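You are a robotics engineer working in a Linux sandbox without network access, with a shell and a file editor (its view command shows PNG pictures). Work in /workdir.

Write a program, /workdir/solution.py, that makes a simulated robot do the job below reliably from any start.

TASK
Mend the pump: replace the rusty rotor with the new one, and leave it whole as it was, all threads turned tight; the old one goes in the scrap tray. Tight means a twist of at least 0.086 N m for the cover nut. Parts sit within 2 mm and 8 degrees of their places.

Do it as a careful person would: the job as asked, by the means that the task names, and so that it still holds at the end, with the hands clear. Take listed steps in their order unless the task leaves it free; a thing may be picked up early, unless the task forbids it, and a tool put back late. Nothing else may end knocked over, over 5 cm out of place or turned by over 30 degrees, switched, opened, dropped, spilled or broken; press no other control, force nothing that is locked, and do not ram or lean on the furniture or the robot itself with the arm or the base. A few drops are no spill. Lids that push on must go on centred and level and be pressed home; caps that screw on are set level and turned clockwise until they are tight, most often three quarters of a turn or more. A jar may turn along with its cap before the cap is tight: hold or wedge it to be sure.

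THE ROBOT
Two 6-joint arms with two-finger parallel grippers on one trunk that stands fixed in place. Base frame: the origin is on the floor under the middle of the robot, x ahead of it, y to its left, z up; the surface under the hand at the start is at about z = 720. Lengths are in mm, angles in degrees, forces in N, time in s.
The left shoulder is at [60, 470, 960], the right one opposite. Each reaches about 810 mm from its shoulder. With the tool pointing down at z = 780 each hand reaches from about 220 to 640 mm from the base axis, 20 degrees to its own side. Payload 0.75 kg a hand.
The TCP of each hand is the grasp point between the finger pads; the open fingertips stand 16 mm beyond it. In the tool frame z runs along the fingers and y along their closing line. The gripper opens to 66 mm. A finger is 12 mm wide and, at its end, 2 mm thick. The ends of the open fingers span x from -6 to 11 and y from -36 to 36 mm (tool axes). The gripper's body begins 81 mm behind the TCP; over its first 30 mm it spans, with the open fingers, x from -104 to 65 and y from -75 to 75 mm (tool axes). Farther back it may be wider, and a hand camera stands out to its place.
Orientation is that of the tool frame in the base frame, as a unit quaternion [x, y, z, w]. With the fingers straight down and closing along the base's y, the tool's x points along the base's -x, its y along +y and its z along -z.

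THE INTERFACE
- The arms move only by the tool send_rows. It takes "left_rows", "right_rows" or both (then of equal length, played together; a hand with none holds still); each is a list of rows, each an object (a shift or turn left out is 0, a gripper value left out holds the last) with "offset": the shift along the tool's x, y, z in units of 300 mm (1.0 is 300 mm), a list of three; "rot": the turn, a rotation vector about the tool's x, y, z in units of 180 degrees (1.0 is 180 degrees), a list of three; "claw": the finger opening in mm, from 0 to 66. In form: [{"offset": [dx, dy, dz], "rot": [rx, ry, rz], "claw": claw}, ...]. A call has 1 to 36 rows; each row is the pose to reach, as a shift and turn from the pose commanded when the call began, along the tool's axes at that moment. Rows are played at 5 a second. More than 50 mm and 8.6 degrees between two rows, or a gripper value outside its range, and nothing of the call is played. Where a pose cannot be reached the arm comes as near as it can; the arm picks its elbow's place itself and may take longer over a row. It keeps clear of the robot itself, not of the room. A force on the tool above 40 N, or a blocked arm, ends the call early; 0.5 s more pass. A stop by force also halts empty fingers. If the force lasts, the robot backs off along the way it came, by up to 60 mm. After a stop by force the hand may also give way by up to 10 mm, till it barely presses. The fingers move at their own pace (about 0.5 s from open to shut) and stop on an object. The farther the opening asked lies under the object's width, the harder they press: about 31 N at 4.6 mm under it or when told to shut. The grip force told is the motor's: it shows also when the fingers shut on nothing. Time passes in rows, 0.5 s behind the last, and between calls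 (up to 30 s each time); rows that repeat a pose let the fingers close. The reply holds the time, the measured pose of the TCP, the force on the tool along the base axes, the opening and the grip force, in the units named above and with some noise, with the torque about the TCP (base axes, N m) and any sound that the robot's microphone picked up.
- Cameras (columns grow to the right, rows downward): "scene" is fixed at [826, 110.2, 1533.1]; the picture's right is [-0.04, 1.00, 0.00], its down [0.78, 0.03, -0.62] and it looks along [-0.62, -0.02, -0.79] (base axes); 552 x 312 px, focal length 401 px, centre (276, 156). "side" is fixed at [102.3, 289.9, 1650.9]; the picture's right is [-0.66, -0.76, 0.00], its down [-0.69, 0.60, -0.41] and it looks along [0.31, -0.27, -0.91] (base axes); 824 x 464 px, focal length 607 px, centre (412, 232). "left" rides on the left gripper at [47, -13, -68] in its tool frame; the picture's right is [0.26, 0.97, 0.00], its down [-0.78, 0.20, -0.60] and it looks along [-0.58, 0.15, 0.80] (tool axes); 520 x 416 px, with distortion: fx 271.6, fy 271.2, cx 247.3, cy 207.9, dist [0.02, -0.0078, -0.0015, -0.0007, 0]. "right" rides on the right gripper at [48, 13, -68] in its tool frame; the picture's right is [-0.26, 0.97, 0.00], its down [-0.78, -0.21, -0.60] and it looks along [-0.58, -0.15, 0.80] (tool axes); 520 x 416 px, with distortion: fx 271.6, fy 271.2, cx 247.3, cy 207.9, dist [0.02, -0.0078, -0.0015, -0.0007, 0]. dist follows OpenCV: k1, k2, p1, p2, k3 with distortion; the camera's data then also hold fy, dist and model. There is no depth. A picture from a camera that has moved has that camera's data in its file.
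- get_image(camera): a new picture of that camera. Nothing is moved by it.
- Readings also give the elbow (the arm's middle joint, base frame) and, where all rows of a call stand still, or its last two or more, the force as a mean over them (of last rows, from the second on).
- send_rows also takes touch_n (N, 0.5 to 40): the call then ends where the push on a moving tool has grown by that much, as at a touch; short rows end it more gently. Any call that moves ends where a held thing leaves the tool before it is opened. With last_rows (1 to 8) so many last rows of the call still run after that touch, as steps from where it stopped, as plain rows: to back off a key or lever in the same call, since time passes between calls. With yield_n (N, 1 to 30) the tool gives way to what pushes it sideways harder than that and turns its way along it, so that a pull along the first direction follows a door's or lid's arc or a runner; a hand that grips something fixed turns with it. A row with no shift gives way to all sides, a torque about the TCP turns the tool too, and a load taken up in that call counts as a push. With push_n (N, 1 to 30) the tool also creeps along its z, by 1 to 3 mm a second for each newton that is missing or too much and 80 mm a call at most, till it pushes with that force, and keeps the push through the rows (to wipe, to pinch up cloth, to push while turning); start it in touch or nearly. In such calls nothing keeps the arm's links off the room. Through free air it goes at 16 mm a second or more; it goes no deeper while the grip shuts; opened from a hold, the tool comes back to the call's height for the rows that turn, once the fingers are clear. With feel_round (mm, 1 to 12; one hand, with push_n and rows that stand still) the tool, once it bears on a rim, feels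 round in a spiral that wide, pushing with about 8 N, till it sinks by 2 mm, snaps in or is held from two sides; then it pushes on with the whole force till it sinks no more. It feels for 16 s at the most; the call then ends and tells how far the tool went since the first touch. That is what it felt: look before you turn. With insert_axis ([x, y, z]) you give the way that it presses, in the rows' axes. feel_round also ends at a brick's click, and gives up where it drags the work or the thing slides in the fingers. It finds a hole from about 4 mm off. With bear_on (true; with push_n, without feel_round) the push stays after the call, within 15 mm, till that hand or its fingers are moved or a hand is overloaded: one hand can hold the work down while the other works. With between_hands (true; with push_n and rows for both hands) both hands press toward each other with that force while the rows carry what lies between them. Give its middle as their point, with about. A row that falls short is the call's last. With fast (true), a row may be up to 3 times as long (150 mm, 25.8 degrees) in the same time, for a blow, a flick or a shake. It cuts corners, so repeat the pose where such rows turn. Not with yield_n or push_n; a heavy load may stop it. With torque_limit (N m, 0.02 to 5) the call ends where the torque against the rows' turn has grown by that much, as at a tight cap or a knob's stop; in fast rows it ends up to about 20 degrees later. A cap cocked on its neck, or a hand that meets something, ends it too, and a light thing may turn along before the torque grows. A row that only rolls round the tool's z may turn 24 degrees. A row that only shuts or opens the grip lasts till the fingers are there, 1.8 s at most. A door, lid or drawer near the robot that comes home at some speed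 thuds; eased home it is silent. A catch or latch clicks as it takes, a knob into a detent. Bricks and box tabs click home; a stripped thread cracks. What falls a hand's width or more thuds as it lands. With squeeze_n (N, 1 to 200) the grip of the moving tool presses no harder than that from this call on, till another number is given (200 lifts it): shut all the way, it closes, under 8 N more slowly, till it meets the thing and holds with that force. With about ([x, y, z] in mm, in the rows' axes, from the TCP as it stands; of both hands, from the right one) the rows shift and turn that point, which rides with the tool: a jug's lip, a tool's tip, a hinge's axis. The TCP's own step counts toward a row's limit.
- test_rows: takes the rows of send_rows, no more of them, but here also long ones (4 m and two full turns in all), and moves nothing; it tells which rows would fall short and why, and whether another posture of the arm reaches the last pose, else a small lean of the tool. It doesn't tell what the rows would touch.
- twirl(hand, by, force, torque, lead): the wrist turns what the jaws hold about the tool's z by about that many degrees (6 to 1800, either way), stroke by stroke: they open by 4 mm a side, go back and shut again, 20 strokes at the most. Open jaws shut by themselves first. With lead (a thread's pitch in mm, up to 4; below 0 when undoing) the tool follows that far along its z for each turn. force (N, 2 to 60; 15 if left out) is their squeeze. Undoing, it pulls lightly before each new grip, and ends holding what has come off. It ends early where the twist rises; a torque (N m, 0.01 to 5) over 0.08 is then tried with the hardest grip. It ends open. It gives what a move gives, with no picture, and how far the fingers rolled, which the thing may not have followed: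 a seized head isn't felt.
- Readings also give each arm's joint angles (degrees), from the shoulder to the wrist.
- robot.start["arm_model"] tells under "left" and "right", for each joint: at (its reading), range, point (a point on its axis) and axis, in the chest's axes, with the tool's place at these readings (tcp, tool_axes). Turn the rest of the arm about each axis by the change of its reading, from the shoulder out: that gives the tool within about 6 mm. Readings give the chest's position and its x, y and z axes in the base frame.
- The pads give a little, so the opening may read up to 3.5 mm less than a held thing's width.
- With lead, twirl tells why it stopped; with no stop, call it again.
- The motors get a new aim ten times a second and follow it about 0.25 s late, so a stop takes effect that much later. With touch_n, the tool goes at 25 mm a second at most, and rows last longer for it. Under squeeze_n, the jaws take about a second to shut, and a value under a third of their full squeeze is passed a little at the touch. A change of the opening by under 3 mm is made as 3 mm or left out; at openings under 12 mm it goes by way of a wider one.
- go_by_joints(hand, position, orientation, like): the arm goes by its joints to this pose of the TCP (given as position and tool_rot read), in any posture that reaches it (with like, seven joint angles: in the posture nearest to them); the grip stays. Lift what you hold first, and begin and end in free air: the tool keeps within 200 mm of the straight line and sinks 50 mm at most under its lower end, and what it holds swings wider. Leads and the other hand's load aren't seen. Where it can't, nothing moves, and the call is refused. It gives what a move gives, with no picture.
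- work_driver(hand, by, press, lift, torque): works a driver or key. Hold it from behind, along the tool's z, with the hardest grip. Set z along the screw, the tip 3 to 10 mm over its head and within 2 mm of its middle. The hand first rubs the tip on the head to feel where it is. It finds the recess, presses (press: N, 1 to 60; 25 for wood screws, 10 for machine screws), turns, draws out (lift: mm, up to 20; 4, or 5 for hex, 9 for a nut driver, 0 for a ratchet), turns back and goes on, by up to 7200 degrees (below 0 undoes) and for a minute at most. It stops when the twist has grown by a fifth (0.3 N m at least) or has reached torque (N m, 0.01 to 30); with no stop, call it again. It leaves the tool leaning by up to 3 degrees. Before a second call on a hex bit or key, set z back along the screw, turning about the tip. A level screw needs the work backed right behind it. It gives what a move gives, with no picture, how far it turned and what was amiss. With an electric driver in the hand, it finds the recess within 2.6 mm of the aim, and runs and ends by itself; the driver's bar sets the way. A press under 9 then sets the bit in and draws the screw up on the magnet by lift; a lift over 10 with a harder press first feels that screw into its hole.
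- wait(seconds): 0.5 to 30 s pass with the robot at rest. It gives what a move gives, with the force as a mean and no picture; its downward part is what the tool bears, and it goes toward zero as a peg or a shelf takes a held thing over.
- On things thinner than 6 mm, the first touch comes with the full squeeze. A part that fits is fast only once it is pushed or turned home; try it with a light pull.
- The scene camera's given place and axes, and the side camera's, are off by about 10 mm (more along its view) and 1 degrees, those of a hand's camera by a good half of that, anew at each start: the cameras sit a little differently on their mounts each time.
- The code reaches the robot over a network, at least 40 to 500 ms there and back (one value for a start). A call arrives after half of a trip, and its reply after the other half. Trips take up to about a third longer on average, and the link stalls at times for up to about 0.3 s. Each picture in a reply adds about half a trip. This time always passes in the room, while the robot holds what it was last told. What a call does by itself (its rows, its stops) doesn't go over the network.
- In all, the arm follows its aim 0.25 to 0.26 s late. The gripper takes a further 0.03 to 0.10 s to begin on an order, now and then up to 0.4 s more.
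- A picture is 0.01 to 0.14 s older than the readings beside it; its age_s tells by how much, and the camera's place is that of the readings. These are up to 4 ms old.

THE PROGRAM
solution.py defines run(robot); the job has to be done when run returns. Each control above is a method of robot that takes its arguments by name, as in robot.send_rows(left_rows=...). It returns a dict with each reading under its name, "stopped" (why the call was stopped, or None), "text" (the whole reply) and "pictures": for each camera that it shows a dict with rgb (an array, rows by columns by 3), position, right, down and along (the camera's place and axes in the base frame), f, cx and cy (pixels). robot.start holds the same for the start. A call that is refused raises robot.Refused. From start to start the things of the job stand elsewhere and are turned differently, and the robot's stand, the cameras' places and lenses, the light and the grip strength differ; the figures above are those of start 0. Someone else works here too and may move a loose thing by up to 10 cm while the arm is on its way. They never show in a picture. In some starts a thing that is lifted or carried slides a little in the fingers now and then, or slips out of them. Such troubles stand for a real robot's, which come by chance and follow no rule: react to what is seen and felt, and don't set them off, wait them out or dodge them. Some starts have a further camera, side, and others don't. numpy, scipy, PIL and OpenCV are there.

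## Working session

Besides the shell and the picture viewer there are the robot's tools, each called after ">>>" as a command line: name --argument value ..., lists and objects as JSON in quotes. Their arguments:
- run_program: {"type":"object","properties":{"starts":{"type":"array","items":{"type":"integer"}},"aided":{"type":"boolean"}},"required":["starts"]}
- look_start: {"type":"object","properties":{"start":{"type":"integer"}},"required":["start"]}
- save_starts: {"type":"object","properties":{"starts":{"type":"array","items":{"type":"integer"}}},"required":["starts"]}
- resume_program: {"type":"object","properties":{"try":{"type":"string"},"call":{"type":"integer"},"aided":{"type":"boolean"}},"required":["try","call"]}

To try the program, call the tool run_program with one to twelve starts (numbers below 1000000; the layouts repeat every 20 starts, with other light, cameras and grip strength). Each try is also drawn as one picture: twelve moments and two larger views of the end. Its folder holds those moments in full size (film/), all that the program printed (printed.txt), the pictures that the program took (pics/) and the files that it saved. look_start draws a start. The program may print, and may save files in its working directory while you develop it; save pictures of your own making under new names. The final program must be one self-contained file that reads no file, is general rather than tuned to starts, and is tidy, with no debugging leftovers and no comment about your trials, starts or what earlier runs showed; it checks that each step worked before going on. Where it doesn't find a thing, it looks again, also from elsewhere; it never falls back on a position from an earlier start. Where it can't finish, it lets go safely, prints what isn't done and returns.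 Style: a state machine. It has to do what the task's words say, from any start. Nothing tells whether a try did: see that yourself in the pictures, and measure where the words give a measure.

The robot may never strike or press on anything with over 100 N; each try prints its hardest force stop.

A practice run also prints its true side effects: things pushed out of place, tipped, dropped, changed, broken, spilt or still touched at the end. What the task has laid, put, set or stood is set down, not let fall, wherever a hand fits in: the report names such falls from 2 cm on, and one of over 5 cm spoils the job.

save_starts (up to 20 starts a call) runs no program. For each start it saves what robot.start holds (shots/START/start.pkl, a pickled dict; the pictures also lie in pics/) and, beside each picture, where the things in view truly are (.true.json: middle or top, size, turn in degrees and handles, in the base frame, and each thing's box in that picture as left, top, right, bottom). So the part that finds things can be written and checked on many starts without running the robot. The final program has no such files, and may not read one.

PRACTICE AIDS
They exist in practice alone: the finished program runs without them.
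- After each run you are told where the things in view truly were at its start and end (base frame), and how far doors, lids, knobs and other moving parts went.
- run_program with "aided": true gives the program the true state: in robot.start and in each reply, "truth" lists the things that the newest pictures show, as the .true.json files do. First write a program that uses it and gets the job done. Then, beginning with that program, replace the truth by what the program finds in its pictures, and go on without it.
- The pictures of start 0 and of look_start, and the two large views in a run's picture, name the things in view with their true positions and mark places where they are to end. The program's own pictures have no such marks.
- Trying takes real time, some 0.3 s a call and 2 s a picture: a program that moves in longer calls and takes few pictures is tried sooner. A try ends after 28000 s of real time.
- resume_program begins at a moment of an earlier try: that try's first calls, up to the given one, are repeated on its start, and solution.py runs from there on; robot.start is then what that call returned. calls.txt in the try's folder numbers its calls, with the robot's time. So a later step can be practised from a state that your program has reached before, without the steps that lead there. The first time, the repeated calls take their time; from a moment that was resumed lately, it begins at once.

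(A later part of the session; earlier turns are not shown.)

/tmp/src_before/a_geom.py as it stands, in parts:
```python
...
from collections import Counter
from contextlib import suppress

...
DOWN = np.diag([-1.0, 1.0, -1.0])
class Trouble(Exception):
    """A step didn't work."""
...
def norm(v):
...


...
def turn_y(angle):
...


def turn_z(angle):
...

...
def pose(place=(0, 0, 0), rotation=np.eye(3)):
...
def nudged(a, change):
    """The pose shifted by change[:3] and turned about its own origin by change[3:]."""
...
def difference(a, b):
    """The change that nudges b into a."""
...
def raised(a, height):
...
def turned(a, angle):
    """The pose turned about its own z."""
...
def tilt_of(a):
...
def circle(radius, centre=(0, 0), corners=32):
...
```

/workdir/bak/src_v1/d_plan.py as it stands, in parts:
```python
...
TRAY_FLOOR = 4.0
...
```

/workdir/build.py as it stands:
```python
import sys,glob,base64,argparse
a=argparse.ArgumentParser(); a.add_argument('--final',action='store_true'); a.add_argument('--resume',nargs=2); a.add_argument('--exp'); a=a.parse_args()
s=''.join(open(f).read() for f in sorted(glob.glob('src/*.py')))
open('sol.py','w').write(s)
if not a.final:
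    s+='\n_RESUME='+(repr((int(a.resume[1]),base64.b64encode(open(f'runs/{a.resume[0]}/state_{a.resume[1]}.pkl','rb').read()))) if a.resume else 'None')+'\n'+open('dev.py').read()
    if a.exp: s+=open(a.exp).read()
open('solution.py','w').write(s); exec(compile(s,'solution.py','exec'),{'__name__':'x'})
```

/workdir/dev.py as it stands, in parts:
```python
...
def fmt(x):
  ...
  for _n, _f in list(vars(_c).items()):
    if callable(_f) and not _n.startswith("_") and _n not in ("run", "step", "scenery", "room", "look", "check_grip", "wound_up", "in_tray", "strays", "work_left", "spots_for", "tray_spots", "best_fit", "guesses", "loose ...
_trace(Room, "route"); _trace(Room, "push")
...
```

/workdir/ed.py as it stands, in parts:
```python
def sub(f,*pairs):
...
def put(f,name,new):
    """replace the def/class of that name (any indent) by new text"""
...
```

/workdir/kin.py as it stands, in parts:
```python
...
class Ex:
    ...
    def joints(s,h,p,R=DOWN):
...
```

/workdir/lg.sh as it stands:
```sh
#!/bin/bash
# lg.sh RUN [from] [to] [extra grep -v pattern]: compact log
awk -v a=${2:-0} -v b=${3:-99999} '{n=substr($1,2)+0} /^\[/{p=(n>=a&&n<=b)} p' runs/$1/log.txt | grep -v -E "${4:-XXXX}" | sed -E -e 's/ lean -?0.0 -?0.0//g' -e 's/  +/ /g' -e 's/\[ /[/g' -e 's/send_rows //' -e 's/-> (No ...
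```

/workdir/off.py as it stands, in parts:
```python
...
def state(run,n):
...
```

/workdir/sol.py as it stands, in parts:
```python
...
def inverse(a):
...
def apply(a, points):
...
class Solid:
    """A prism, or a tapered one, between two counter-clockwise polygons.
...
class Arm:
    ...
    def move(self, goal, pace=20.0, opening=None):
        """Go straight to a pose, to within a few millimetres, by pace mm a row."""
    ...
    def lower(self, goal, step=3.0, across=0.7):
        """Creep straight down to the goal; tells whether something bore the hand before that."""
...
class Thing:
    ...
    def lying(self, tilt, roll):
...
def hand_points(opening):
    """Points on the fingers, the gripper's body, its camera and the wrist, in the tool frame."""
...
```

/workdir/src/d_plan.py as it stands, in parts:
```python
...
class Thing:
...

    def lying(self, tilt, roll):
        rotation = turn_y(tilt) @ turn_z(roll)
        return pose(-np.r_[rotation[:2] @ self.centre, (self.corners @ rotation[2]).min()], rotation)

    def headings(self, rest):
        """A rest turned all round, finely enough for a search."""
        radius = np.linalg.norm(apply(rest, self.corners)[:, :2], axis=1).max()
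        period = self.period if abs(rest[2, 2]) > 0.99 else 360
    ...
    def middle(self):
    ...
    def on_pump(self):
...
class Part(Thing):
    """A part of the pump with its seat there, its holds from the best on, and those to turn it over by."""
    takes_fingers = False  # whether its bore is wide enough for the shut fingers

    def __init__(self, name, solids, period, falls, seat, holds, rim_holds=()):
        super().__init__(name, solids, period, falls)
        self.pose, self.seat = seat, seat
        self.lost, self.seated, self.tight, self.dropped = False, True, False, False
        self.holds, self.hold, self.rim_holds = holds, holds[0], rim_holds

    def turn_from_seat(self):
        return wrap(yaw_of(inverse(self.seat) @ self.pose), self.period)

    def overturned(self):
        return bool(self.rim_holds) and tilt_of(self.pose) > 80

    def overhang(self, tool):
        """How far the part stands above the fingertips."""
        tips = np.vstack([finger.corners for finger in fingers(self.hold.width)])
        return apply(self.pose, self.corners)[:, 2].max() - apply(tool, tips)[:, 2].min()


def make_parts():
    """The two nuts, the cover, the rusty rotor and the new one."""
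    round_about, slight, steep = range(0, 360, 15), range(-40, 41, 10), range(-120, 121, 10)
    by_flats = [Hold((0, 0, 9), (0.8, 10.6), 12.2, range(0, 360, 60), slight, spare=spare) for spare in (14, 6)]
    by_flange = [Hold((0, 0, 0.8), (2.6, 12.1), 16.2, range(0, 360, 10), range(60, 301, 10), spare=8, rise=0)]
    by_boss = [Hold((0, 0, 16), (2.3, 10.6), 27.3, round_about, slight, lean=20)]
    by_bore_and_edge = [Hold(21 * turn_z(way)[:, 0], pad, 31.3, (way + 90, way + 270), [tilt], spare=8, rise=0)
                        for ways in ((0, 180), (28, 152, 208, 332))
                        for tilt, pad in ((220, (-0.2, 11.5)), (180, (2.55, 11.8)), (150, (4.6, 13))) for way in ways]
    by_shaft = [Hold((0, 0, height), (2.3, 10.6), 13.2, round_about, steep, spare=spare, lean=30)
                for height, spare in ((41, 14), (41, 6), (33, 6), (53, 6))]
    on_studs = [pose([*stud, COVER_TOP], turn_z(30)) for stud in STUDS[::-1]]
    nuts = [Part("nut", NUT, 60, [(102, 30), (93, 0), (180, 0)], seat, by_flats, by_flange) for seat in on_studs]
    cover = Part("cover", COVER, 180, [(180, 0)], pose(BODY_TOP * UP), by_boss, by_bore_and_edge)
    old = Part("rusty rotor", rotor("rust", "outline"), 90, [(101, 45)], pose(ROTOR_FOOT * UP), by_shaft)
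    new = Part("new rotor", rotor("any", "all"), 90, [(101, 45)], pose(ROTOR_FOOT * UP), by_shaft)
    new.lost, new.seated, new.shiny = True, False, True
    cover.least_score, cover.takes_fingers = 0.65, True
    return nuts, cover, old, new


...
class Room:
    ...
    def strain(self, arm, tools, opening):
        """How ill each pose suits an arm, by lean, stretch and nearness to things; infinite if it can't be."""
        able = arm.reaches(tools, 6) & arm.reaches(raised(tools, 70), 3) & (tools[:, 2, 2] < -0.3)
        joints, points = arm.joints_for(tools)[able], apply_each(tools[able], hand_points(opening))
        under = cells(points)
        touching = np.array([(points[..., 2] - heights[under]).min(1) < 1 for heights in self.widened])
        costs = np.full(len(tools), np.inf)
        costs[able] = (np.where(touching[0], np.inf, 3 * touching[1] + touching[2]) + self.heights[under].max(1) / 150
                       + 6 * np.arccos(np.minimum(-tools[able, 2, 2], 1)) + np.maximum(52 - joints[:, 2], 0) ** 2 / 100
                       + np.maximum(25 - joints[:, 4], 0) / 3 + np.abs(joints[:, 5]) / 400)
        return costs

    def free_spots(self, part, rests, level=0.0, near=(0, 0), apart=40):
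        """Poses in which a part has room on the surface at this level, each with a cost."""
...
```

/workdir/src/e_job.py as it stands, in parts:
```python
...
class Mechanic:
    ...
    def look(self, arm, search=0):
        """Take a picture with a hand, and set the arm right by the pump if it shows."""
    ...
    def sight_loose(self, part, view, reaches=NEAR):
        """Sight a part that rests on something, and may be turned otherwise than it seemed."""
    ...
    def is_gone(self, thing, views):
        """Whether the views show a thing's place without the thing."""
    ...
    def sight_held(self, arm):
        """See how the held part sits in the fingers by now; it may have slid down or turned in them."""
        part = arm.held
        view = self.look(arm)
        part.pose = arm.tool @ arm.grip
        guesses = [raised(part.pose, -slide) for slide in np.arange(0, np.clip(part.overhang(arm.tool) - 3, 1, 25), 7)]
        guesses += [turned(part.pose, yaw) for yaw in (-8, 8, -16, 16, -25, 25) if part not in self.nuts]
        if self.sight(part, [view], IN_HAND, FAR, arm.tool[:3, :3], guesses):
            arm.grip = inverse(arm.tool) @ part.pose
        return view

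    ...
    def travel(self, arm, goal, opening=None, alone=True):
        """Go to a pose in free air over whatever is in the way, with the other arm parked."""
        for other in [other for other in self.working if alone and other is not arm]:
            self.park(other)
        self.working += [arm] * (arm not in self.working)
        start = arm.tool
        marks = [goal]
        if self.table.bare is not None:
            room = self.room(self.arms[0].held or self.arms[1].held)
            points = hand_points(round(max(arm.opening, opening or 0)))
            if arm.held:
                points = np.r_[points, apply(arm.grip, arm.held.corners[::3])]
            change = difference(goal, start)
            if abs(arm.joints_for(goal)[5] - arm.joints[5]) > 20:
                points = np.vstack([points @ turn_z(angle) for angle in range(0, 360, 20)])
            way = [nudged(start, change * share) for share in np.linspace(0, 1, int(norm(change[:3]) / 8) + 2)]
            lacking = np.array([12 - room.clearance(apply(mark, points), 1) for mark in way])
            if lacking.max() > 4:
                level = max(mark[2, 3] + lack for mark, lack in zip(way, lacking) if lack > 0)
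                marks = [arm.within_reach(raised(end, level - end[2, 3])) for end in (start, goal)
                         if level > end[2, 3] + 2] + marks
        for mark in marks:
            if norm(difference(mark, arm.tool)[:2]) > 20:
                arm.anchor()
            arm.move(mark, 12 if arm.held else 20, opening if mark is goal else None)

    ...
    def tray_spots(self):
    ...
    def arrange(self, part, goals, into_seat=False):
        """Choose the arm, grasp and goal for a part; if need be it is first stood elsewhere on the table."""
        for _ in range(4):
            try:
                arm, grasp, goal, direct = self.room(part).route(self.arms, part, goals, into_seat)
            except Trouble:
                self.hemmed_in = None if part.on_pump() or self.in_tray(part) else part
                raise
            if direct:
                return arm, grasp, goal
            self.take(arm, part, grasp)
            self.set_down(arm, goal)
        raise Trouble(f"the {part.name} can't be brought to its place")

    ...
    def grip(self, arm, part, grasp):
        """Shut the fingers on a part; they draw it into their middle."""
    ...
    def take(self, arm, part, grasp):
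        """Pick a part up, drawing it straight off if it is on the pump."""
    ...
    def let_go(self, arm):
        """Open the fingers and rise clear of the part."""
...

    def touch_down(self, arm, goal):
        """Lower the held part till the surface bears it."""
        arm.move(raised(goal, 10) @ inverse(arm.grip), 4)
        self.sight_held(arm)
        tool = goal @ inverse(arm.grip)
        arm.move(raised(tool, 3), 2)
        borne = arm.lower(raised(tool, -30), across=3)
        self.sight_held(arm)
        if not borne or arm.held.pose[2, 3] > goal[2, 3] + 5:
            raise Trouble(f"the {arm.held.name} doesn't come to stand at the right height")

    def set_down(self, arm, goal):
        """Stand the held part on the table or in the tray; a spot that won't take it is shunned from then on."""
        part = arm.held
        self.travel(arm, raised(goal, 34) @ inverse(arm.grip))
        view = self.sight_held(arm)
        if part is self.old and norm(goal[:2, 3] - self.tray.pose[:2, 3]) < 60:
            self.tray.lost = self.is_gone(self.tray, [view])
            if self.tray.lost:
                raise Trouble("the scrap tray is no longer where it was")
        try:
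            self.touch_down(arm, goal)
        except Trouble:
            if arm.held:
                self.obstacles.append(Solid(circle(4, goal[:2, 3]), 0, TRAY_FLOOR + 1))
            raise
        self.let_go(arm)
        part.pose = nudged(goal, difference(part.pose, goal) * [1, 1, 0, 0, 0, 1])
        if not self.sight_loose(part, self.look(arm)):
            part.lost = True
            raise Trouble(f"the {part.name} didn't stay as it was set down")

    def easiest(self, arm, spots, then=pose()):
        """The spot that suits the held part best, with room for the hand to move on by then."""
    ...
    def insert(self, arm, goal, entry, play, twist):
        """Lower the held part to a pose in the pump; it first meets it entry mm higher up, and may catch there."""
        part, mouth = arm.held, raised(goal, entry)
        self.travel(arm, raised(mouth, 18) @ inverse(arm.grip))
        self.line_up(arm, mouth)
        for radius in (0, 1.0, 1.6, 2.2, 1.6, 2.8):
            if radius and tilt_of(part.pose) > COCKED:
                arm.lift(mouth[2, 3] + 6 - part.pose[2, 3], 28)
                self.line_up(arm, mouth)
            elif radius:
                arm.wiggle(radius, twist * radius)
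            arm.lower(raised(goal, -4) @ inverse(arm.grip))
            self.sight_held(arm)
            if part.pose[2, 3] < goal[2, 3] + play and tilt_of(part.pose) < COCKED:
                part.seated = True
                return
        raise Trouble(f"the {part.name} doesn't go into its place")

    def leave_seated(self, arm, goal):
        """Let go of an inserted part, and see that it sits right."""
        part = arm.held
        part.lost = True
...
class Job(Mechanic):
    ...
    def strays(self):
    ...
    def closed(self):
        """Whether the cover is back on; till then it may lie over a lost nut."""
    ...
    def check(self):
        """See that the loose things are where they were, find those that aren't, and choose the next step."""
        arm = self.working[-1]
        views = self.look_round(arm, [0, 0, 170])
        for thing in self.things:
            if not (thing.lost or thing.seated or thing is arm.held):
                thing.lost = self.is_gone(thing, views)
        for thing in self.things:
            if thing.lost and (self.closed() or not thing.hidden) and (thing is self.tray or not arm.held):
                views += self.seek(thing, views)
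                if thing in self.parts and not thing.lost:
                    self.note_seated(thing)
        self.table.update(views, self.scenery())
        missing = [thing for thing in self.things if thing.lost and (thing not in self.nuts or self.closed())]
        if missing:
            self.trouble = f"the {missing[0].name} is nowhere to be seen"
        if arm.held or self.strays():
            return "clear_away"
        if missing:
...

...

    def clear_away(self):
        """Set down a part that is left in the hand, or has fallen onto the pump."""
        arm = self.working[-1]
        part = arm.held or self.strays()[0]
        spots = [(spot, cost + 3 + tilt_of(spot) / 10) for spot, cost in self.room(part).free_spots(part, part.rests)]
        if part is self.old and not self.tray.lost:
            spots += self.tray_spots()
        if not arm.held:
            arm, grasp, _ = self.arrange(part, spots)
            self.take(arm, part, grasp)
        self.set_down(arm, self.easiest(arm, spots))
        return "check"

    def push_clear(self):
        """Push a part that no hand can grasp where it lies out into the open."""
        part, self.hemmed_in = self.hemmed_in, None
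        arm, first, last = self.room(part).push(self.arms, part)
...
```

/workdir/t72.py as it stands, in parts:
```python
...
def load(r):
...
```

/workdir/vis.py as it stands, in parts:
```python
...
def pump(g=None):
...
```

```bash
cd /workdir && W=230 ./lg.sh 057_start182 527 548 'fit \[view[0-9]*\] [0-9]* [0-9.]* \[|correct|\. right|merit|props' | head -40; cat > t82.py <<'E'
exec(open("off.py").read())
job=state('057_start182',564); arm=job.working[-1]; part=arm.held
print(fmt(arm.grip), fmt(inverse(arm.grip)), part.hold.point, part.hold.opening)
for rest in part.rests: print(fmt(rest), fmt(rest@inverse(arm.grip)))
for roll in range(0,360,15):
    rest=part.lying(101,roll); t=rest@inverse(arm.grip); print(roll,fmt(t), apply(t,hand_points(part.hold.opening))[:,2].min().round(1))
E
python t82.py
```

```text
[527 904s] look_round right [-9.95 -109.55 165. ] -> [view521 view523 view525 view527]
[527 904s] posefit [view527] 474 0.62 <-6.2 -112.2 18.4 yaw 178 lean 12.3 73.4 v> new rotor [-0.11 -0.65 -0.03 0.02 -0.01 0.26]
[527 904s] posefit [view527] 462 0.60 <-6.3 -112.4 17.1 yaw 178 lean 12.4 73.2 v> new rotor [-0.04 -0.21 -1.33 0.02 -0.5 -0.18]
[527 904s] posefit [view527] 481 0.63 <-6.2 -112.2 18.4 yaw 178 lean 12.3 73.3 v> new rotor [-0.33 0.22 -0.03 0.02 -0.01 -0.08]
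[527 904s] posefit [view527] 463 0.61 <-6.3 -112.4 17.0 yaw 178 lean 12.4 73.2 v> new rotor [-0.08 -0.19 -1.35 -0.01 -0.52 -0.15]
[527 904s] find new rotor [view521 view523 view525 view527] 25 -> True
[527 904s] seek new rotor [view513 view515 view517 view519] -> [view521 view523 view525 view527]
[527 904s] note_seated new rotor -> None
[527 904s] check -> fit_new_rotor
[527 904s] === STATE fit_new_rotor
[527 904s] route Room [right left] new rotor [[<0.0 0.0 30.0 yaw 0> 0] [<0.0 0.0 30.0 yaw 90> 0] [<0.0 0.0 30.0 yaw 180> 0] [<0.0 0.0 30.0 yaw -90> 0]] True -> [right <-7.1 7.1 37.7 yaw 135 lean 44.1 -44.1> <-84.0 -0.2 18.4 yaw 11
[528 920s] . right [358.5, -85.4, 886.1] F [0.7, 0.4, -2.1] T [0.02, 0.04, 0.0] w 66.10 0.00
[528 920s] roll right -65.99 at <-10.3 -110.1 166.1 yaw 121 lean 0.2 -0.1 v> press -2.09
[529 923s] . right [351.3, -122.9, 791.3] F [0.4, 2.2, 2.1] T [-0.11, 0.03, 0.03] w 27.00 0.10
[529 923s] move right <-14.6 -150.2 74.1 yaw 77 lean -0.2 -1.0 v> 20 27.20 at <-17.2 -148.2 71.5 yaw 78 lean 0.3 -0.7 v> press -0.58
[529 923s] travel right <-14.6 -150.2 74.1 yaw 77 lean -0.2 -1.0 v> 27.20 -> None
[530 923s] posefit [view530] 124 0.63 <-6.0 -111.8 18.4 yaw 179 lean 11.9 73.6 v> new rotor [0.16 0.42 -0.01 0. -0. 0.4 ]
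[530 923s] sight new rotor [view530] [4 4 0.10 0.10 0.10 8] [12 8 5 3 2 2] guesses=[<-6.2 -112.2 18.4 yaw 178 lean 12.3 73.3 v> <-6.2 -112.2 18.4 yaw -174 lean 12.3 73.3 v> <-6.2 -112.2 18.4 yaw 174 lean 12.3 73.3 v> <-6.2 -112.2 
[530 923s] sight_loose new rotor view530 [12 8 5 3 2 2] -> True
[531 925s] . right [352.0, -123.0, 770.9] F [-0.5, 0.9, 2.4] T [-0.1, 0.07, -0.03] w 27.00 0.20
[531 925s] move right <-14.2 -149.8 54.0 yaw 78 lean -0.2 -1.0 v> 3 at <-16.1 -149.1 51.0 yaw 78 lean 0.3 -0.9 v> press -0.50
[532 925s] posefit [view532] 129 0.62 <-6.0 -111.9 18.4 yaw 179 lean 12.0 73.6 v> new rotor [0.06 -0.09 -0.03 0.01 -0.01 -0.08]
[532 925s] sight new rotor [view532] [4 4 0.10 0.10 0.10 8] [6 4 2 2] guesses=[<-6.0 -111.8 18.4 yaw 179 lean 11.9 73.6 v> <-6.0 -111.8 18.4 yaw -174 lean 11.9 73.6 v> <-6.0 -111.8 18.4 yaw 174 lean 11.9 73.6 v> <-6.0 -111.8 18.4 
[532 925s] sight_loose new rotor view532 [6 4 2 2] -> True
[533 929s] . right [352.7, -122.4, 737.5] F [-2.1, -2.3, 0.7] T [-0.13, 0.09, -0.04] w 27.00 0.10
[533 929s] move right <-14.2 -149.9 21.0 yaw 78 lean -0.2 -1.0 v> 3 at <-15.2 -149.1 17.9 yaw 78 lean 0.2 -0.7 v> press -0.64
[534 929s] posefit [view534] 122 0.58 <-6.5 -111.4 18.3 yaw 179 lean 11.4 74.0 v> new rotor [-0.5 0.42 -0.02 0.01 0. 0.58]
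[534 929s] sight new rotor [view534] [4 4 0.10 0.10 0.10 8] -> True
[534 929s] reach_for right new rotor <-7.1 7.1 37.7 yaw 135 lean 44.1 -44.1> -> None
[535 930s] . right [353.0, -122.1, 737.6] F [4.4, 4.7, -3.3] T [-0.1, 0.04, -0.01] w 27.00 0.00
[536 932s] . right [352.8, -123.0, 739.4] F [3.9, 4.7, -2.7] T [-0.01, 0.04, -0.02] w 27.00 0.10
[537 933s] . right [353.1, -123.4, 739.7] F [3.5, 2.4, -3.7] T [0.08, -0.05, 0.0] w 27.00 0.00
[537 933s] settle right <-14.3 -149.5 21.0 yaw 78 lean -0.2 -1.0 v> 0.80 1.40 at <-14.9 -150.1 20.1 yaw 78 lean 0.1 -0.8 v> press -2.69
[538 934s] . right [354.1, -124.3, 739.9] F [3.3, 3.5, -0.2] T [0.0, -0.03, 0.01] w 13.30 22.70
[538 934s] grip right new rotor <-7.1 7.1 37.7 yaw 135 lean 44.1 -44.1> -> None
[539 936s] . right [351.1, -127.0, 752.7] F [0.0, 0.5, -5.1] T [0.07, -0.13, -0.01] w 13.30 23.30
[539 936s] move right <-13.9 -151.1 40.3 yaw 79 lean -0.1 -0.6 v> 3 at <-17.1 -153.5 33.1 yaw 79 lean 0.8 0.3 v> press -3.15
[540 936s] TRUTH rotor [-15. -145. 26.] y-21.0 t100
[540 936s] posefit [view540] 61 0.65 <-9.0 -114.2 30.2 yaw 180 lean 10.8 74.9 v> new rotor [0.12 -0.02 0.26 0.03 -0.46 -0.86]
[540 936s] sight new rotor [view540] [0.70 0.30 2.50 0.50 4 1.50] [12 8 5 3 2 2] array(3, 3) [<-9.0 -114.1 30.4 yaw 178 lean 11.7 74.6 v> <-9.0 -114.1 23.4 yaw 178 lean 11.7 74.6 v> <-9.0 -114.1 16.4 yaw 178 lean 11.7 74.6 v> <-9.
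<-41.0 -0.3 2.8 yaw -93 lean 75.4 0.2> <-3.1 12.7 39.0 yaw 102 lean 12.6 -70.5> [ 0.  0. 41.] 27.2
<0.0 0.0 0.0 yaw 0 lean 0.0 0.0> <-3.1 12.7 39.0 yaw 102 lean 12.6 -70.5>
<-30.2 -0.0 18.4 yaw -79 lean -79.0 -0.0 v> <10.1 6.8 22.0 yaw -172 lean -5.2 30.8 v>
0 <8.6 12.7 17.8 yaw -166 lean -11.9 70.5 v> -40.5
15 <9.2 11.5 20.5 yaw -167 lean -9.3 58.6 v> -16.8
30 <9.7 9.5 21.9 yaw -169 lean -7.0 45.0 v> -0.0
45 <10.1 6.8 22.0 yaw -172 lean -5.2 30.8 v> 0.7
60 <10.4 3.7 25.4 yaw -176 lean -4.1 16.4 v> 6.0
75 <10.5 0.3 27.2 yaw -179 lean -3.6 1.9 v> 10.9
90 <10.4 -3.1 27.2 yaw 177 lean -3.9 -12.6 v> 8.5
105 <10.2 -6.3 25.6 yaw 173 lean -4.9 -27.1 v> 4.6
120 <9.8 -9.1 22.3 yaw 170 lean -6.5 -41.3 v> 0.5
135 <9.3 -11.2 17.7 yaw 168 lean -8.6 -55.2 v> -13.7
150 <8.7 -12.6 16.6 yaw 166 lean -11.2 -67.8 v> -36.5
165 <8.1 -13.1 14.6 yaw 165 lean -14.0 -75.3 v> -57.3
180 <7.4 -12.7 11.7 yaw -15 lean 16.8 70.5> -79.8
195 <6.8 -11.5 8.1 yaw -14 lean 19.5 58.6> -124.1
210 <6.3 -9.5 4.2 yaw -11 lean 21.9 45.0> -164.1
225 <5.9 -6.8 0.0 yaw -9 lean 23.9 30.8> -192.7
240 <5.6 -3.7 0.7 yaw -5 lean 25.1 16.4> -203.3
255 <5.5 -0.3 1.4 yaw -1 lean 25.6 1.9> -199.8
270 <5.6 3.1 2.2 yaw 3 lean 25.3 -12.6> -202.3
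285 <5.8 6.3 3.0 yaw 7 lean 24.2 -27.1> -193.9
300 <6.2 9.1 3.7 yaw 11 lean 22.5 -41.3> -172.1
315 <6.7 11.2 4.3 yaw 13 lean 20.2 -55.2> -138.3
330 <7.3 12.6 9.4 yaw 14 lean 17.5 -67.8> -90.2
345 <8.0 13.1 14.0 yaw -165 lean -14.7 75.3 v> -63.5
```

```bash
cd /workdir && grep -c -E "SAYS.*out of reach" runs/0[3-5]*/log.txt | grep -v ':0'; grep -h -E "SAYS.*out of reach" runs/0[3-5]*/log.txt | sed -E 's/.*\(row [0-9]+: //; s/;.*//' | sort | uniq -c; grep -E "can't reach that far" runs/0[3-5]*/log.txt | grep " move " | sed -E 's/  +/ /g' | cut -c1-150; sed -n 1,120p src/a_geom.py | grep -A3 -E "^def (turned|raised|nudged|difference|tilt_of|yaw_of|heading)"
```

```text
runs/039_start211/log.txt:5
runs/050_start172/log.txt:1
runs/052_start178/log.txt:1
runs/052_start179/log.txt:1
runs/056_start182/log.txt:13
      9 joint 4 at its end (1 is at the shoulder)
      1 joint 6 at its end (1 is at the shoulder)
      4 the arm can't take that pose from this posture
      7 the arm would meet the robot's body
runs/034_start120/log.txt:[377 647s] move right <1.0 3.7 125.2 yaw 80 lean -1.0 -7.9 v> 4 TROUBLE the right hand can't reach that far
runs/040_start152/log.txt:[368 604s] move right <121.7 -66.0 51.8 yaw -144 lean -8.1 -5.8 v> 3 TROUBLE the right hand can't reach that far
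runs/050_start168/log.txt:[446 856s] move left <-11.7 199.0 242.2 yaw -27 lean 68.7 9.3 v> 20 None TROUBLE the left hand can't reach that far
runs/050_start168/log.txt:[448 859s] move left <-12.4 199.3 242.6 yaw -27 lean 68.8 9.4 v> 20 None TROUBLE the left hand can't reach that far
runs/050_start168/log.txt:[450 861s] move left <-12.6 199.5 243.4 yaw -27 lean 69.0 9.3 v> 20 None TROUBLE the left hand can't reach that far
runs/050_start168/log.txt:[452 864s] move left <-13.3 199.7 243.6 yaw -27 lean 69.1 9.2 v> 20 None TROUBLE the left hand can't reach that far
runs/050_start168/log.txt:[454 866s] move left <-13.8 200.1 244.7 yaw -27 lean 69.4 9.1 v> 20 None TROUBLE the left hand can't reach that far
runs/050_start168/log.txt:[456 869s] move left <-14.5 200.6 245.8 yaw -26 lean 69.7 9.1 v> 20 None TROUBLE the left hand can't reach that far
runs/050_start168/log.txt:[458 871s] move left <-15.0 201.1 246.3 yaw -26 lean 69.9 9.0 v> 20 None TROUBLE the left hand can't reach that far
runs/050_start168/log.txt:[460 874s] move left <-15.9 201.5 246.7 yaw -26 lean 70.0 9.0 v> 20 None TROUBLE the left hand can't reach that far
runs/050_start168/log.txt:[462 876s] move left <-17.0 201.9 247.0 yaw -26 lean 70.2 9.0 v> 20 None TROUBLE the left hand can't reach that far
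runs/050_start168/log.txt:[462 876s] move left <-17.0 201.9 219.9 yaw -26 lean 70.2 9.0 v> 20 None TROUBLE the left hand can't reach that far
runs/050_start169/log.txt:[323 511s] move right <32.0 -190.5 118.9 yaw 151 lean 68.2 9.7 v> 45 TROUBLE the right hand can't reach that far
runs/050_start170/log.txt:[551 1095s] move left <4.0 176.1 235.2 yaw 0 lean 69.2 -0.7 v> 20 None TROUBLE the left hand can't reach that far
runs/050_start170/log.txt:[553 1097s] move left <3.8 176.2 235.3 yaw 0 lean 69.2 -0.7 v> 20 None TROUBLE the left hand can't reach that far
runs/050_start170/log.txt:[555 1099s] move left <3.7 176.5 235.8 yaw 1 lean 69.3 -0.7 v> 20 None TROUBLE the left hand can't reach that far
runs/050_start170/log.txt:[557 1102s] move left <3.7 176.5 235.7 yaw 1 lean 69.3 -0.8 v> 20 None TROUBLE the left hand can't reach that far
runs/050_start170/log.txt:[559 1104s] move left <3.6 176.7 235.6 yaw 1 lean 69.2 -0.8 v> 20 None TROUBLE the left hand can't reach that far
runs/050_start170/log.txt:[561 1106s] move left <3.5 176.6 235.4 yaw 1 lean 69.2 -0.8 v> 20 None TROUBLE the left hand can't reach that far
runs/050_start170/log.txt:[563 1108s] move left <3.1 176.8 235.7 yaw 1 lean 69.3 -0.8 v> 20 None TROUBLE the left hand can't reach that far
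runs/050_start170/log.txt:[565 1110s] move left <3.0 177.2 236.0 yaw 1 lean 69.4 -0.8 v> 20 None TROUBLE the left hand can't reach that far
runs/050_start170/log.txt:[567 1112s] move left <3.3 177.3 235.7 yaw 1 lean 69.3 -0.8 v> 20 None TROUBLE the left hand can't reach that far
runs/050_start170/log.txt:[567 1112s] move left <3.3 177.3 218.0 yaw 1 lean 69.3 -0.8 v> 20 None TROUBLE the left hand can't reach that far
runs/050_start171/log.txt:[336 554s] move right <-87.8 -106.5 86.2 yaw -61 lean 9.9 68.4 v> 45 TROUBLE the right hand can't reach that far
runs/050_start171/log.txt:[594 1070s] move right <-21.3 -61.9 116.7 yaw -3 lean 69.9 0.2 v> 45 TROUBLE the right hand can't reach that far
runs/050_start173/log.txt:[442 789s] move left <-48.2 115.9 118.7 yaw -152 lean 68.3 -9.6 v> 45 TROUBLE the left hand can't reach that far
runs/052_start177/log.txt:[340 638s] move left <-13.5 169.2 119.2 yaw -151 lean 68.4 -9.5 v> 45 TROUBLE the left hand can't reach that far
runs/053_start181/log.txt:[439 772s] move right <0.3 0.2 137.0 yaw -134 lean 9.5 9.8 v> 12 None TROUBLE the right hand can't reach that far
runs/056_start182/log.txt:[867 1512s] move left <-96.9 39.3 50.7 yaw 116 lean -21.3 51.3 v> 2 TROUBLE the left hand can't reach that far
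runs/056_start182/log.txt:[968 1687s] move left <-79.5 4.4 61.1 yaw 115 lean -20.2 48.2 v> 4 TROUBLE the left hand can't reach that far
runs/057_start182/log.txt:[547 950s] move right <-90.8 40.1 25.0 yaw -82 lean -30.8 -5.2 v> 2 TROUBLE the right hand can't reach that far
def nudged(a, change):
    """The pose shifted by change[:3] and turned about its own origin by change[3:]."""
    return pose(a[:3, 3] + change[:3], turn(change[3:6]) @ a[:3, :3])

--
def difference(a, b):
    """The change that nudges b into a."""
    return np.r_[a[:3, 3] - b[:3, 3], turn_vector(a[:3, :3] @ b[:3, :3].T)]

--
def raised(a, height):
    return pose([0, 0, height]) @ a


def turned(a, angle):
    """The pose turned about its own z."""
    return a @ pose(rotation=turn_z(angle))

--
def heading(v):
    return float(np.degrees(np.arctan2(v[1], v[0])))


def yaw_of(a):
    return heading(a[:3, 0])


def tilt_of(a):
    return float(np.degrees(np.arccos(np.clip(a[2, 2], -1, 1))))
```

```bash
cd /workdir && python - <<'E'
import pickle,glob,numpy as np
np.set_printoptions(precision=0,suppress=True,linewidth=200)
for f in sorted(glob.glob('runs/0[3-5]*/moves.pkl')):
    M=pickle.load(open(f,'rb'))
    if not M: continue
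    q=np.array([m['q'] for m in M]); big=[m for m in M if abs(m['q'][3])>100 or m['q'][4]<12]
    if big:
        b=max(big,key=lambda m:abs(m['q'][3])); print(f[5:-10],len(big),b['n'],b['held'],b['q'],'min j5 %.0f'%q[:,4].min())
E
grep -E "SAYS.*out of reach" runs/0{39,50,52}*/log.txt | sed -E 's/  +/ /g' | cut -c1-200
```

```text
036_start138 5 431 new rotor [  26.   40.  121.  101.   54. -162.] min j5 30
036_start141 7 472 None [  56.   42.  109. -103.   27.  161.] min j5 26
040_start154 11 517 new rotor [ 47.  36. 132. 138.  49.   8.] min j5 25
043_start154 11 441 new rotor [ 43.  40. 128. 125.  51.  10.] min j5 33
049_start164 3 352 None [  27.   36.  112.  105.   60. -149.] min j5 23
050_start168 5 389 None [ 49.  34. 110. 106.  31.  45.] min j5 29
050_start169 19 368 None [ 43.  52.  79. 106.  46.  54.] min j5 28
050_start170 8 468 None [  42.   28.  125.  114.   35. -144.] min j5 27
050_start171 66 552 cover [  43.   30.  134.  139.   29. -160.] min j5 19
050_start172 42 478 cover [  51.   40.  113.  131.   47. -157.] min j5 2
050_start173 23 396 None [  60.   47.   94.  133.   39. -147.] min j5 16
052_start175 8 325 cover [ 54.  40. 116. 153.  50.  -4.] min j5 35
052_start176 17 409 None [  37.   51.   92.  112.   49. -146.] min j5 31
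052_start178 19 458 None [ 58.  34. 121. 151.  16.  15.] min j5 6
052_start179 59 640 None [ 49.  11. 134. 176.  17.  -4.] min j5 10
056_start182 114 1058 new rotor [  54.  -10.  130. -177.    0.   92.] min j5 -78
runs/039_start211/log.txt:[298 540s] SAYS right hand out of reach, approached as far as the arm can: row 4 (row 4: the arm would meet the robot's body; short by 3.0 mm and 0.0 degrees)
runs/039_start211/log.txt:[326 587s] SAYS right hand out of reach, approached as far as the arm can: row 2 (row 2: the arm would meet the robot's body; short by 3.0 mm and 0.0 degrees)
runs/039_start211/log.txt:[354 634s] SAYS right hand out of reach, approached as far as the arm can: row 3 (row 3: the arm would meet the robot's body; short by 3.0 mm and 0.0 degrees)
runs/039_start211/log.txt:[384 683s] SAYS right hand out of reach, approached as far as the arm can: row 2 (row 2: the arm would meet the robot's body; short by 3.0 mm and 0.0 degrees)
runs/039_start211/log.txt:[411 728s] SAYS right hand out of reach, approached as far as the arm can: row 3 (row 3: the arm would meet the robot's body; short by 4.0 mm and 0.0 degrees)
runs/050_start172/log.txt:[332 632s] SAYS left hand out of reach, approached as far as the arm can: row 17 (row 17: joint 6 at its end (1 is at the shoulder); short by 4.0 mm and 3.0 degrees)
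runs/052_start178/log.txt:[463 894s] SAYS right hand out of reach, approached as far as the arm can: row 2 (row 2: the arm would meet the robot's body; short by 0.0 mm and 6.0 degrees)
runs/052_start179/log.txt:[639 1508s] SAYS right hand out of reach, approached as far as the arm can: row 23 (row 23: joint 4 at its end (1 is at the shoulder); short by 11.0 mm and 5.0 degrees)
```

```bash
cd /workdir && W=200 ./lg.sh 056_start182 880 917 'fit \[view[0-9]*\] [0-9]* [0-9.]* \[|correct|\. left|merit|props|roll|move' | grep -E "is_gone|posefit|find|seek|STATE|easiest" | grep -v "posefit.*scrap tray" | head -40; python show.py 056_start182 880 882 884 886 901 903 905 907 >/dev/null
```

```text
[886 1542s] is_gone scrap tray [view880 view882 view884 view886] -> False
[886 1542s] posefit [view886] 254 0.94 <60.3 -140.5 -0.4 yaw 136 lean 0.4 -0.1> cover [-0.57 0.44 -0.27 0.17 0.32 0.08]
[886 1542s] is_gone cover [view880 view882 view884 view886] -> False
[886 1542s] posefit [view886] 162 0.76 <42.0 174.2 4.0 yaw -46 lean -0.0 0.3> rusty rotor [0.36 -0.16 0.15 -0.3 -0. -0.29]
[886 1542s] is_gone rusty rotor [view880 view882 view884 view886] -> False
[886 1542s] posefit [view886] 4 0.07 <-91.9 92.7 -0.1 yaw 91> nut [0.44 0.01 -0.11 0. 0.01 0.16]
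[886 1542s] is_gone nut [view880 view882 view884 view886] -> False
[886 1542s] posefit [view886] 150 0.69 <-83.2 -103.8 -0.1 yaw 178> nut [0.22 -0.75 -0.05 0.01 0.04 1.45]
[886 1542s] is_gone nut [view880 view882 view884 view886] -> False
[886 1542s] === STATE clear_away
[886 1542s] easiest left [[<-102.0 -33.0 0.0 yaw 0> 5.02] [<-21.0 -123.0 0.0 yaw 0> 5.70] [<-129.0 -69.0 0.0 yaw 0> 5.72] [<96.0 57.0 0.0 yaw 0> 5.73] [<-93.0 165.0 0.0 yaw 0> 5.78] [<-129.0 3.0 0.0 y
[890 1552s] posefit [view890] 47 0.59 <-127.5 2.0 31.9 yaw -74 lean -0.3 0.2> new rotor [0.06 0.05 0.72 0.03 0.38 0.17]
[892 1555s] posefit [view892] 53 0.55 <-127.0 1.0 17.5 yaw -114 lean -0.2 -0.6> new rotor [-0.18 0.02 -0.77 0.02 -0.49 -0.1 ]
[894 1559s] === STATE recover
[897 1564s] === STATE check
[907 1577s] is_gone scrap tray [view901 view903 view905 view907] -> True
[907 1577s] posefit [view907] 267 0.94 <60.2 -140.7 -0.5 yaw 136 lean 0.3 -0.0> cover [-0.59 0.29 -0.38 0.06 0.21 0.03]
[907 1577s] is_gone cover [view901 view903 view905 view907] -> False
[907 1577s] posefit [view907] 3 0.02 <41.7 175.4 4.3 yaw -46 lean -0.0 0.1> rusty rotor [0.01 1. 0.45 -0.12 0. 0.01]
[907 1577s] is_gone rusty rotor [view901 view903 view905 view907] -> True
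[907 1577s] posefit [view907] 0 0.00 <-92.3 92.7 -0.0 yaw 91> nut [0. 0. 0. 0. 0. 0.]
[907 1577s] is_gone nut [view901 view903 view905 view907] -> False
[907 1577s] posefit [view907] 136 0.68 <-83.3 -103.7 0.0 yaw 177 lean 0.1 -0.0> nut [0.12 -0.62 0.02 0.01 0.11 0.54]
[907 1577s] is_gone nut [view901 view903 view905 view907] -> False
[907 1577s] find scrap tray [view901 view903 view905 view907] -> True
[915 1590s] find scrap tray [view909 view911 view913 view915] 25 -> True
[915 1590s] seek scrap tray [view901 view903 view905 view907] -> [view909 view911 view913 view915]
[915 1590s] === STATE clear_away
[915 1590s] easiest left [[<-93.0 -33.0 0.0 yaw 0> 5.20] [<-129.0 -51.0 0.0 yaw 0> 5.60] [<-21.0 -123.0 0.0 yaw 0> 5.70] [<-84.0 165.0 0.0 yaw 0> 5.74] [<87.0 57.0 0.0 yaw 0> 5.77] [<87.0 -51.0 0.0 ya
[917 1597s] === STATE recover
```

View /workdir/v/m.png

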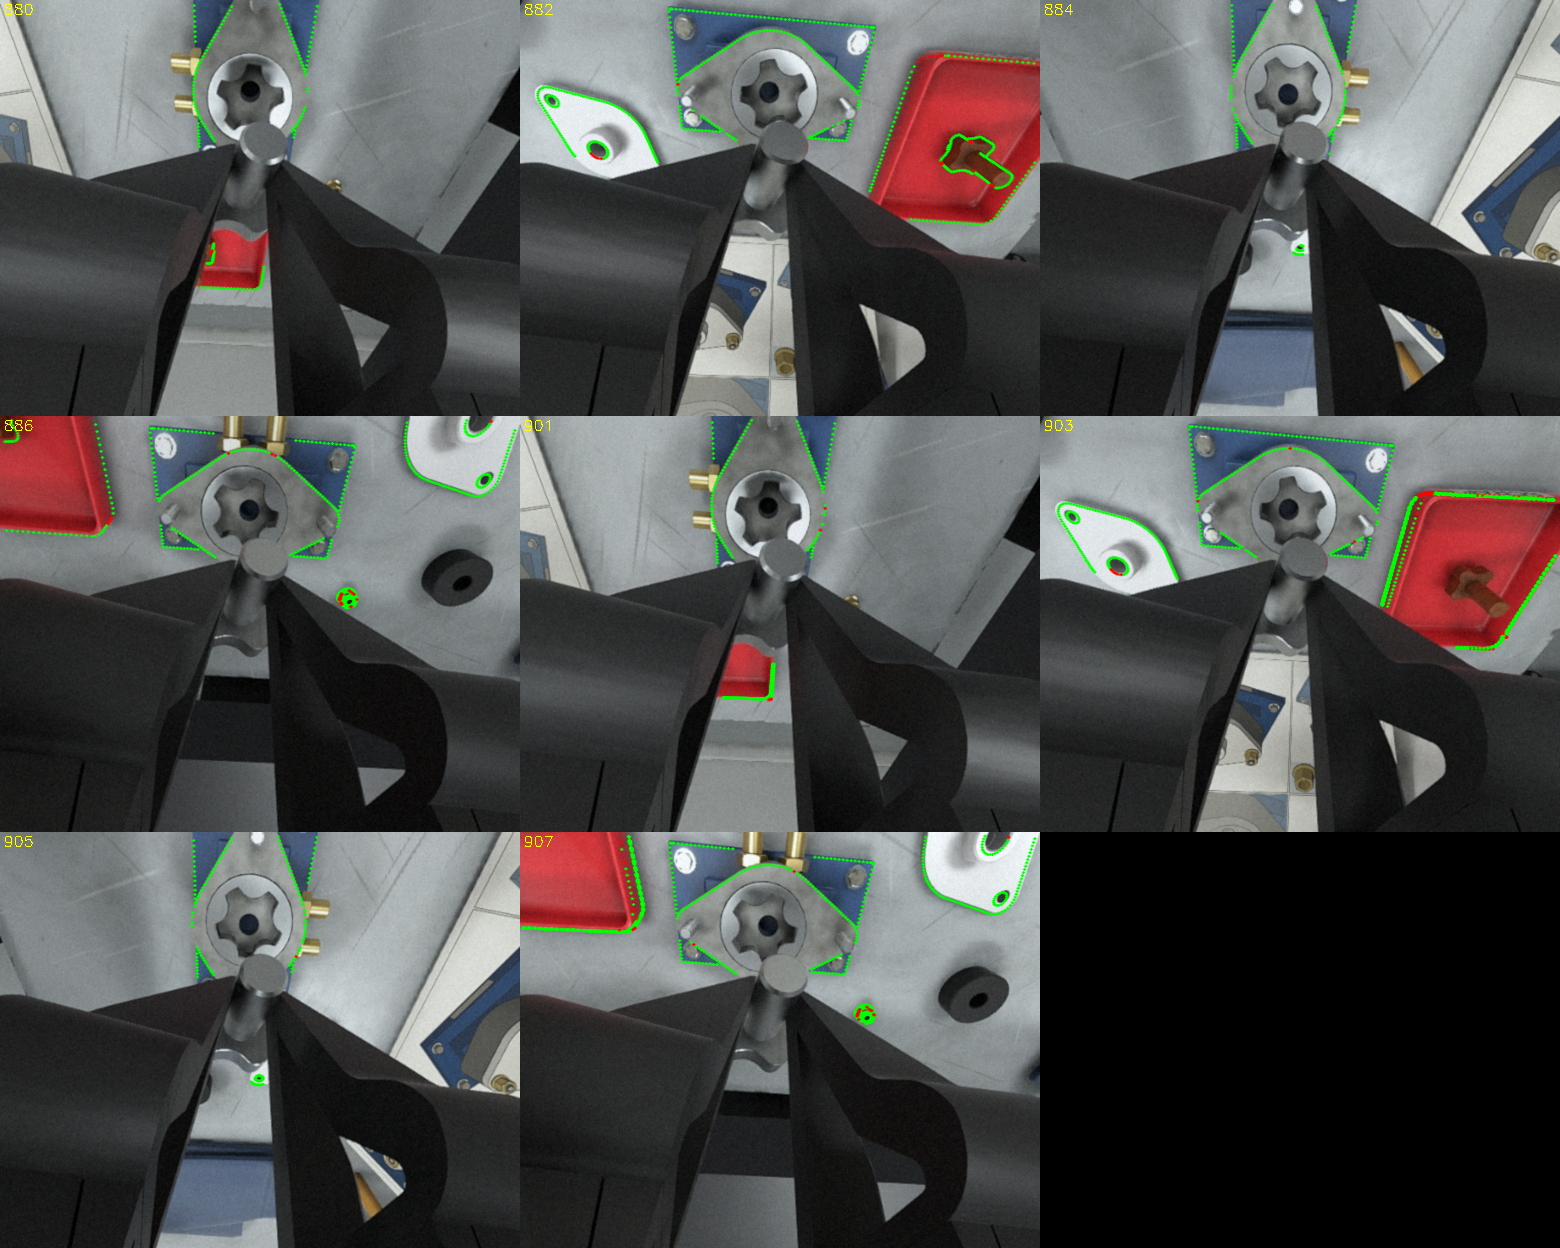

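```bash
cd /workdir && python - <<'E'
from ed import *
f='src/e_job.py'; d='src/d_plan.py'
sub(d,('''    def lying(self, tilt, roll):
        rotation = turn_y(tilt) @ turn_z(roll)
        return pose(-np.r_[rotation[:2] @ self.centre, (self.corners @ rotation[2]).min()], rotation)
''','''    def lying(self, tilt, roll):
        return self.laid(turn_y(tilt) @ turn_z(roll))

    def laid(self, rotation):
        """The pose in which the thing, so turned, just touches the table under its middle."""
        return pose(-np.r_[rotation[:2] @ self.centre, (self.corners @ rotation[2]).min()], rotation)
'''),
('''    takes_fingers = False  # whether its bore is wide enough for the shut fingers
''','''    takes_fingers = False  # whether its bore is wide enough for the shut fingers
    slide = 0  # how much farther than other parts it can slide down in the fingers
'''),
('''    cover.least_score, cover.takes_fingers = 0.65, True
''','''    cover.least_score, cover.takes_fingers = 0.65, True
    old.slide = new.slide = 15
'''),
('''                       + np.maximum(25 - joints[:, 4], 0) / 3 + np.abs(joints[:, 5]) / 400)
''','''                       + np.maximum(np.abs(joints[:, 3]) - 135, 0) / 4
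                       + np.maximum(25 - joints[:, 4], 0) / 3 + np.abs(joints[:, 5]) / 400)
'''))
sub(f,('''        guesses += [turned(part.pose, yaw) for yaw in (-8, 8, -16, 16, -25, 25) if part not in self.nuts]
''','''        if part not in self.nuts and (part.on_pump() or not part.shiny):
            guesses += [turned(part.pose, yaw) for yaw in (-8, 8, -16, 16, -25, 25)]
'''),
('''                points = np.r_[points, apply(arm.grip, arm.held.corners[::3])]
''','''                corners = apply(arm.grip, arm.held.corners[::3])
                points = np.r_[points, corners, corners + [0, 0, arm.held.slide]]
'''),
('''        self.travel(arm, raised(mouth, 18) @ inverse(arm.grip))
''','''        self.travel(arm, raised(mouth, 18 + part.slide) @ inverse(arm.grip))
'''),
('''                part.seated = True
                return
        raise Trouble(f"the {part.name} doesn't go into its place")
''','''                part.seated = True
                return
        if part is self.new and part.pose[2, 3] < mouth[2, 3] + 4:  # the ring keeps it from toppling
            part.lost = True
            self.let_go(arm)
        raise Trouble(f"the {part.name} doesn't go into its place")
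'''),
('''        for thing in self.things:
            if not (thing.lost or thing.seated or thing is arm.held):
                thing.lost = self.is_gone(thing, views)
        for thing in self.things:
            if thing.lost and (self.closed() or not thing.hidden) and (thing is self.tray or not arm.held):
''','''        things = [self.tray] if arm.held else self.things
        for thing in things:
            if not (thing.lost or thing.seated):
                thing.lost = self.is_gone(thing, views)
        for thing in things:
            if thing.lost and (self.closed() or not thing.hidden):
'''))
put(f,'clear_away','''
    def clear_away(self):
        """Set down a part that is left in the hand, at worst just as it hangs, or that has fallen onto the pump."""
        arm = self.working[-1]
        part = arm.held or self.strays()[0]
        room = self.room(part)
        spots = [(spot, cost + 3 + tilt_of(spot) / 10) for spot, cost in room.free_spots(part, part.rests)]
        if part is self.old and not self.tray.lost:
            spots += self.tray_spots()
        if not arm.held:
            arm, grasp, _ = self.arrange(part, spots)
            self.take(arm, part, grasp)
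        spots += [(spot, cost + 60) for spot, cost in room.free_spots(part, [part.laid(DOWN @ arm.grip[:3, :3])])]
        self.set_down(arm, self.easiest(arm, spots))
        return "check"
''')
put(f,'touch_down','''
    def touch_down(self, arm, goal):
        """Lower the held part till the surface bears it."""
        arm.move(raised(goal, 10) @ inverse(arm.grip), 4)
        self.sight_held(arm)
        tool = goal @ inverse(arm.grip)
        arm.move(raised(tool, 3), 2)
        borne = arm.lower(raised(tool, -30), across=3)
        self.sight_held(arm)
        if not borne or arm.held.pose[2, 3] > goal[2, 3] + 5:
            raise Trouble(f"the {arm.held.name} doesn't come to stand at the right height")

    @contextmanager
    def shunning(self, arm, spot):
        """Keep off a spot from now on if the held part can't be brought there."""
        try:
            yield
        except Trouble:
            if arm.held:
                self.obstacles.append(Solid(circle(4, spot[:2, 3]), 0, TRAY_FLOOR + 1))
            raise
''')
put(f,'set_down','''
    def set_down(self, arm, goal):
        """Stand the held part on the table or in the tray."""
        part = arm.held
        with self.shunning(arm, goal):
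            self.travel(arm, raised(goal, 34) @ inverse(arm.grip))
        view = self.sight_held(arm)
        if part is self.old and norm(goal[:2, 3] - self.tray.pose[:2, 3]) < 60:
            self.tray.lost = self.is_gone(self.tray, [view])
            if self.tray.lost:
                raise Trouble("the scrap tray is no longer where it was")
        with self.shunning(arm, goal):
            self.touch_down(arm, goal)
        self.let_go(arm)
        part.pose = nudged(goal, difference(part.pose, goal) * [1, 1, 0, 0, 0, 1])
        if not self.sight_loose(part, self.look(arm)):
            part.lost = True
            raise Trouble(f"the {part.name} didn't stay as it was set down")
''')
sub('src/a_geom.py',('from contextlib import suppress','from contextlib import contextmanager, suppress'))
sub('dev.py',('"best_fit", "guesses",','"best_fit", "shunning", "guesses",'))
E
python lint.py; sed -n 1,40p src/a_geom.py; grep -n "^DOWN" src/*.py
```

```text
unknown attrs ['start', 'send_rows', 'Refused', 'go_by_joints', 'get_image']
unused defs []
unused attrs []
long []
"""Replace the rusty rotor of the oil pump with the new one.

Lengths are in mm and angles in degrees. Unless said otherwise, places are given in the bench
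frame: its origin is on the table under the pump's shaft, y runs through the two studs, z is up.
A pose is a 4 x 4 matrix.
"""
import copy
import functools
from collections import Counter
from contextlib import contextmanager, suppress

import cv2
import numpy as np
from scipy.spatial.transform import Rotation

# ---------------------------------------------------------------- geometry

UP = np.array([0.0, 0.0, 1.0])
DOWN = np.diag([-1.0, 1.0, -1.0])


class Trouble(Exception):
    """A step didn't work."""


def unit(v):
    return v / np.maximum(np.linalg.norm(v, axis=-1, keepdims=True), 1e-9)


def norm(v):
    return float(np.linalg.norm(v))


def turn(vector):
    """The rotation matrix of a rotation vector."""
    return cv2.Rodrigues(np.radians(np.array(vector, float)))[0]


def turn_vector(matrix):
    return Rotation.from_matrix(matrix).as_rotvec(degrees=True)
src/a_geom.py:19:DOWN = np.diag([-1.0, 1.0, -1.0])
```

```bash
cd /workdir && python build.py --resume 053_start182 425 --exp exp15.py
```

```text
(no output)
```

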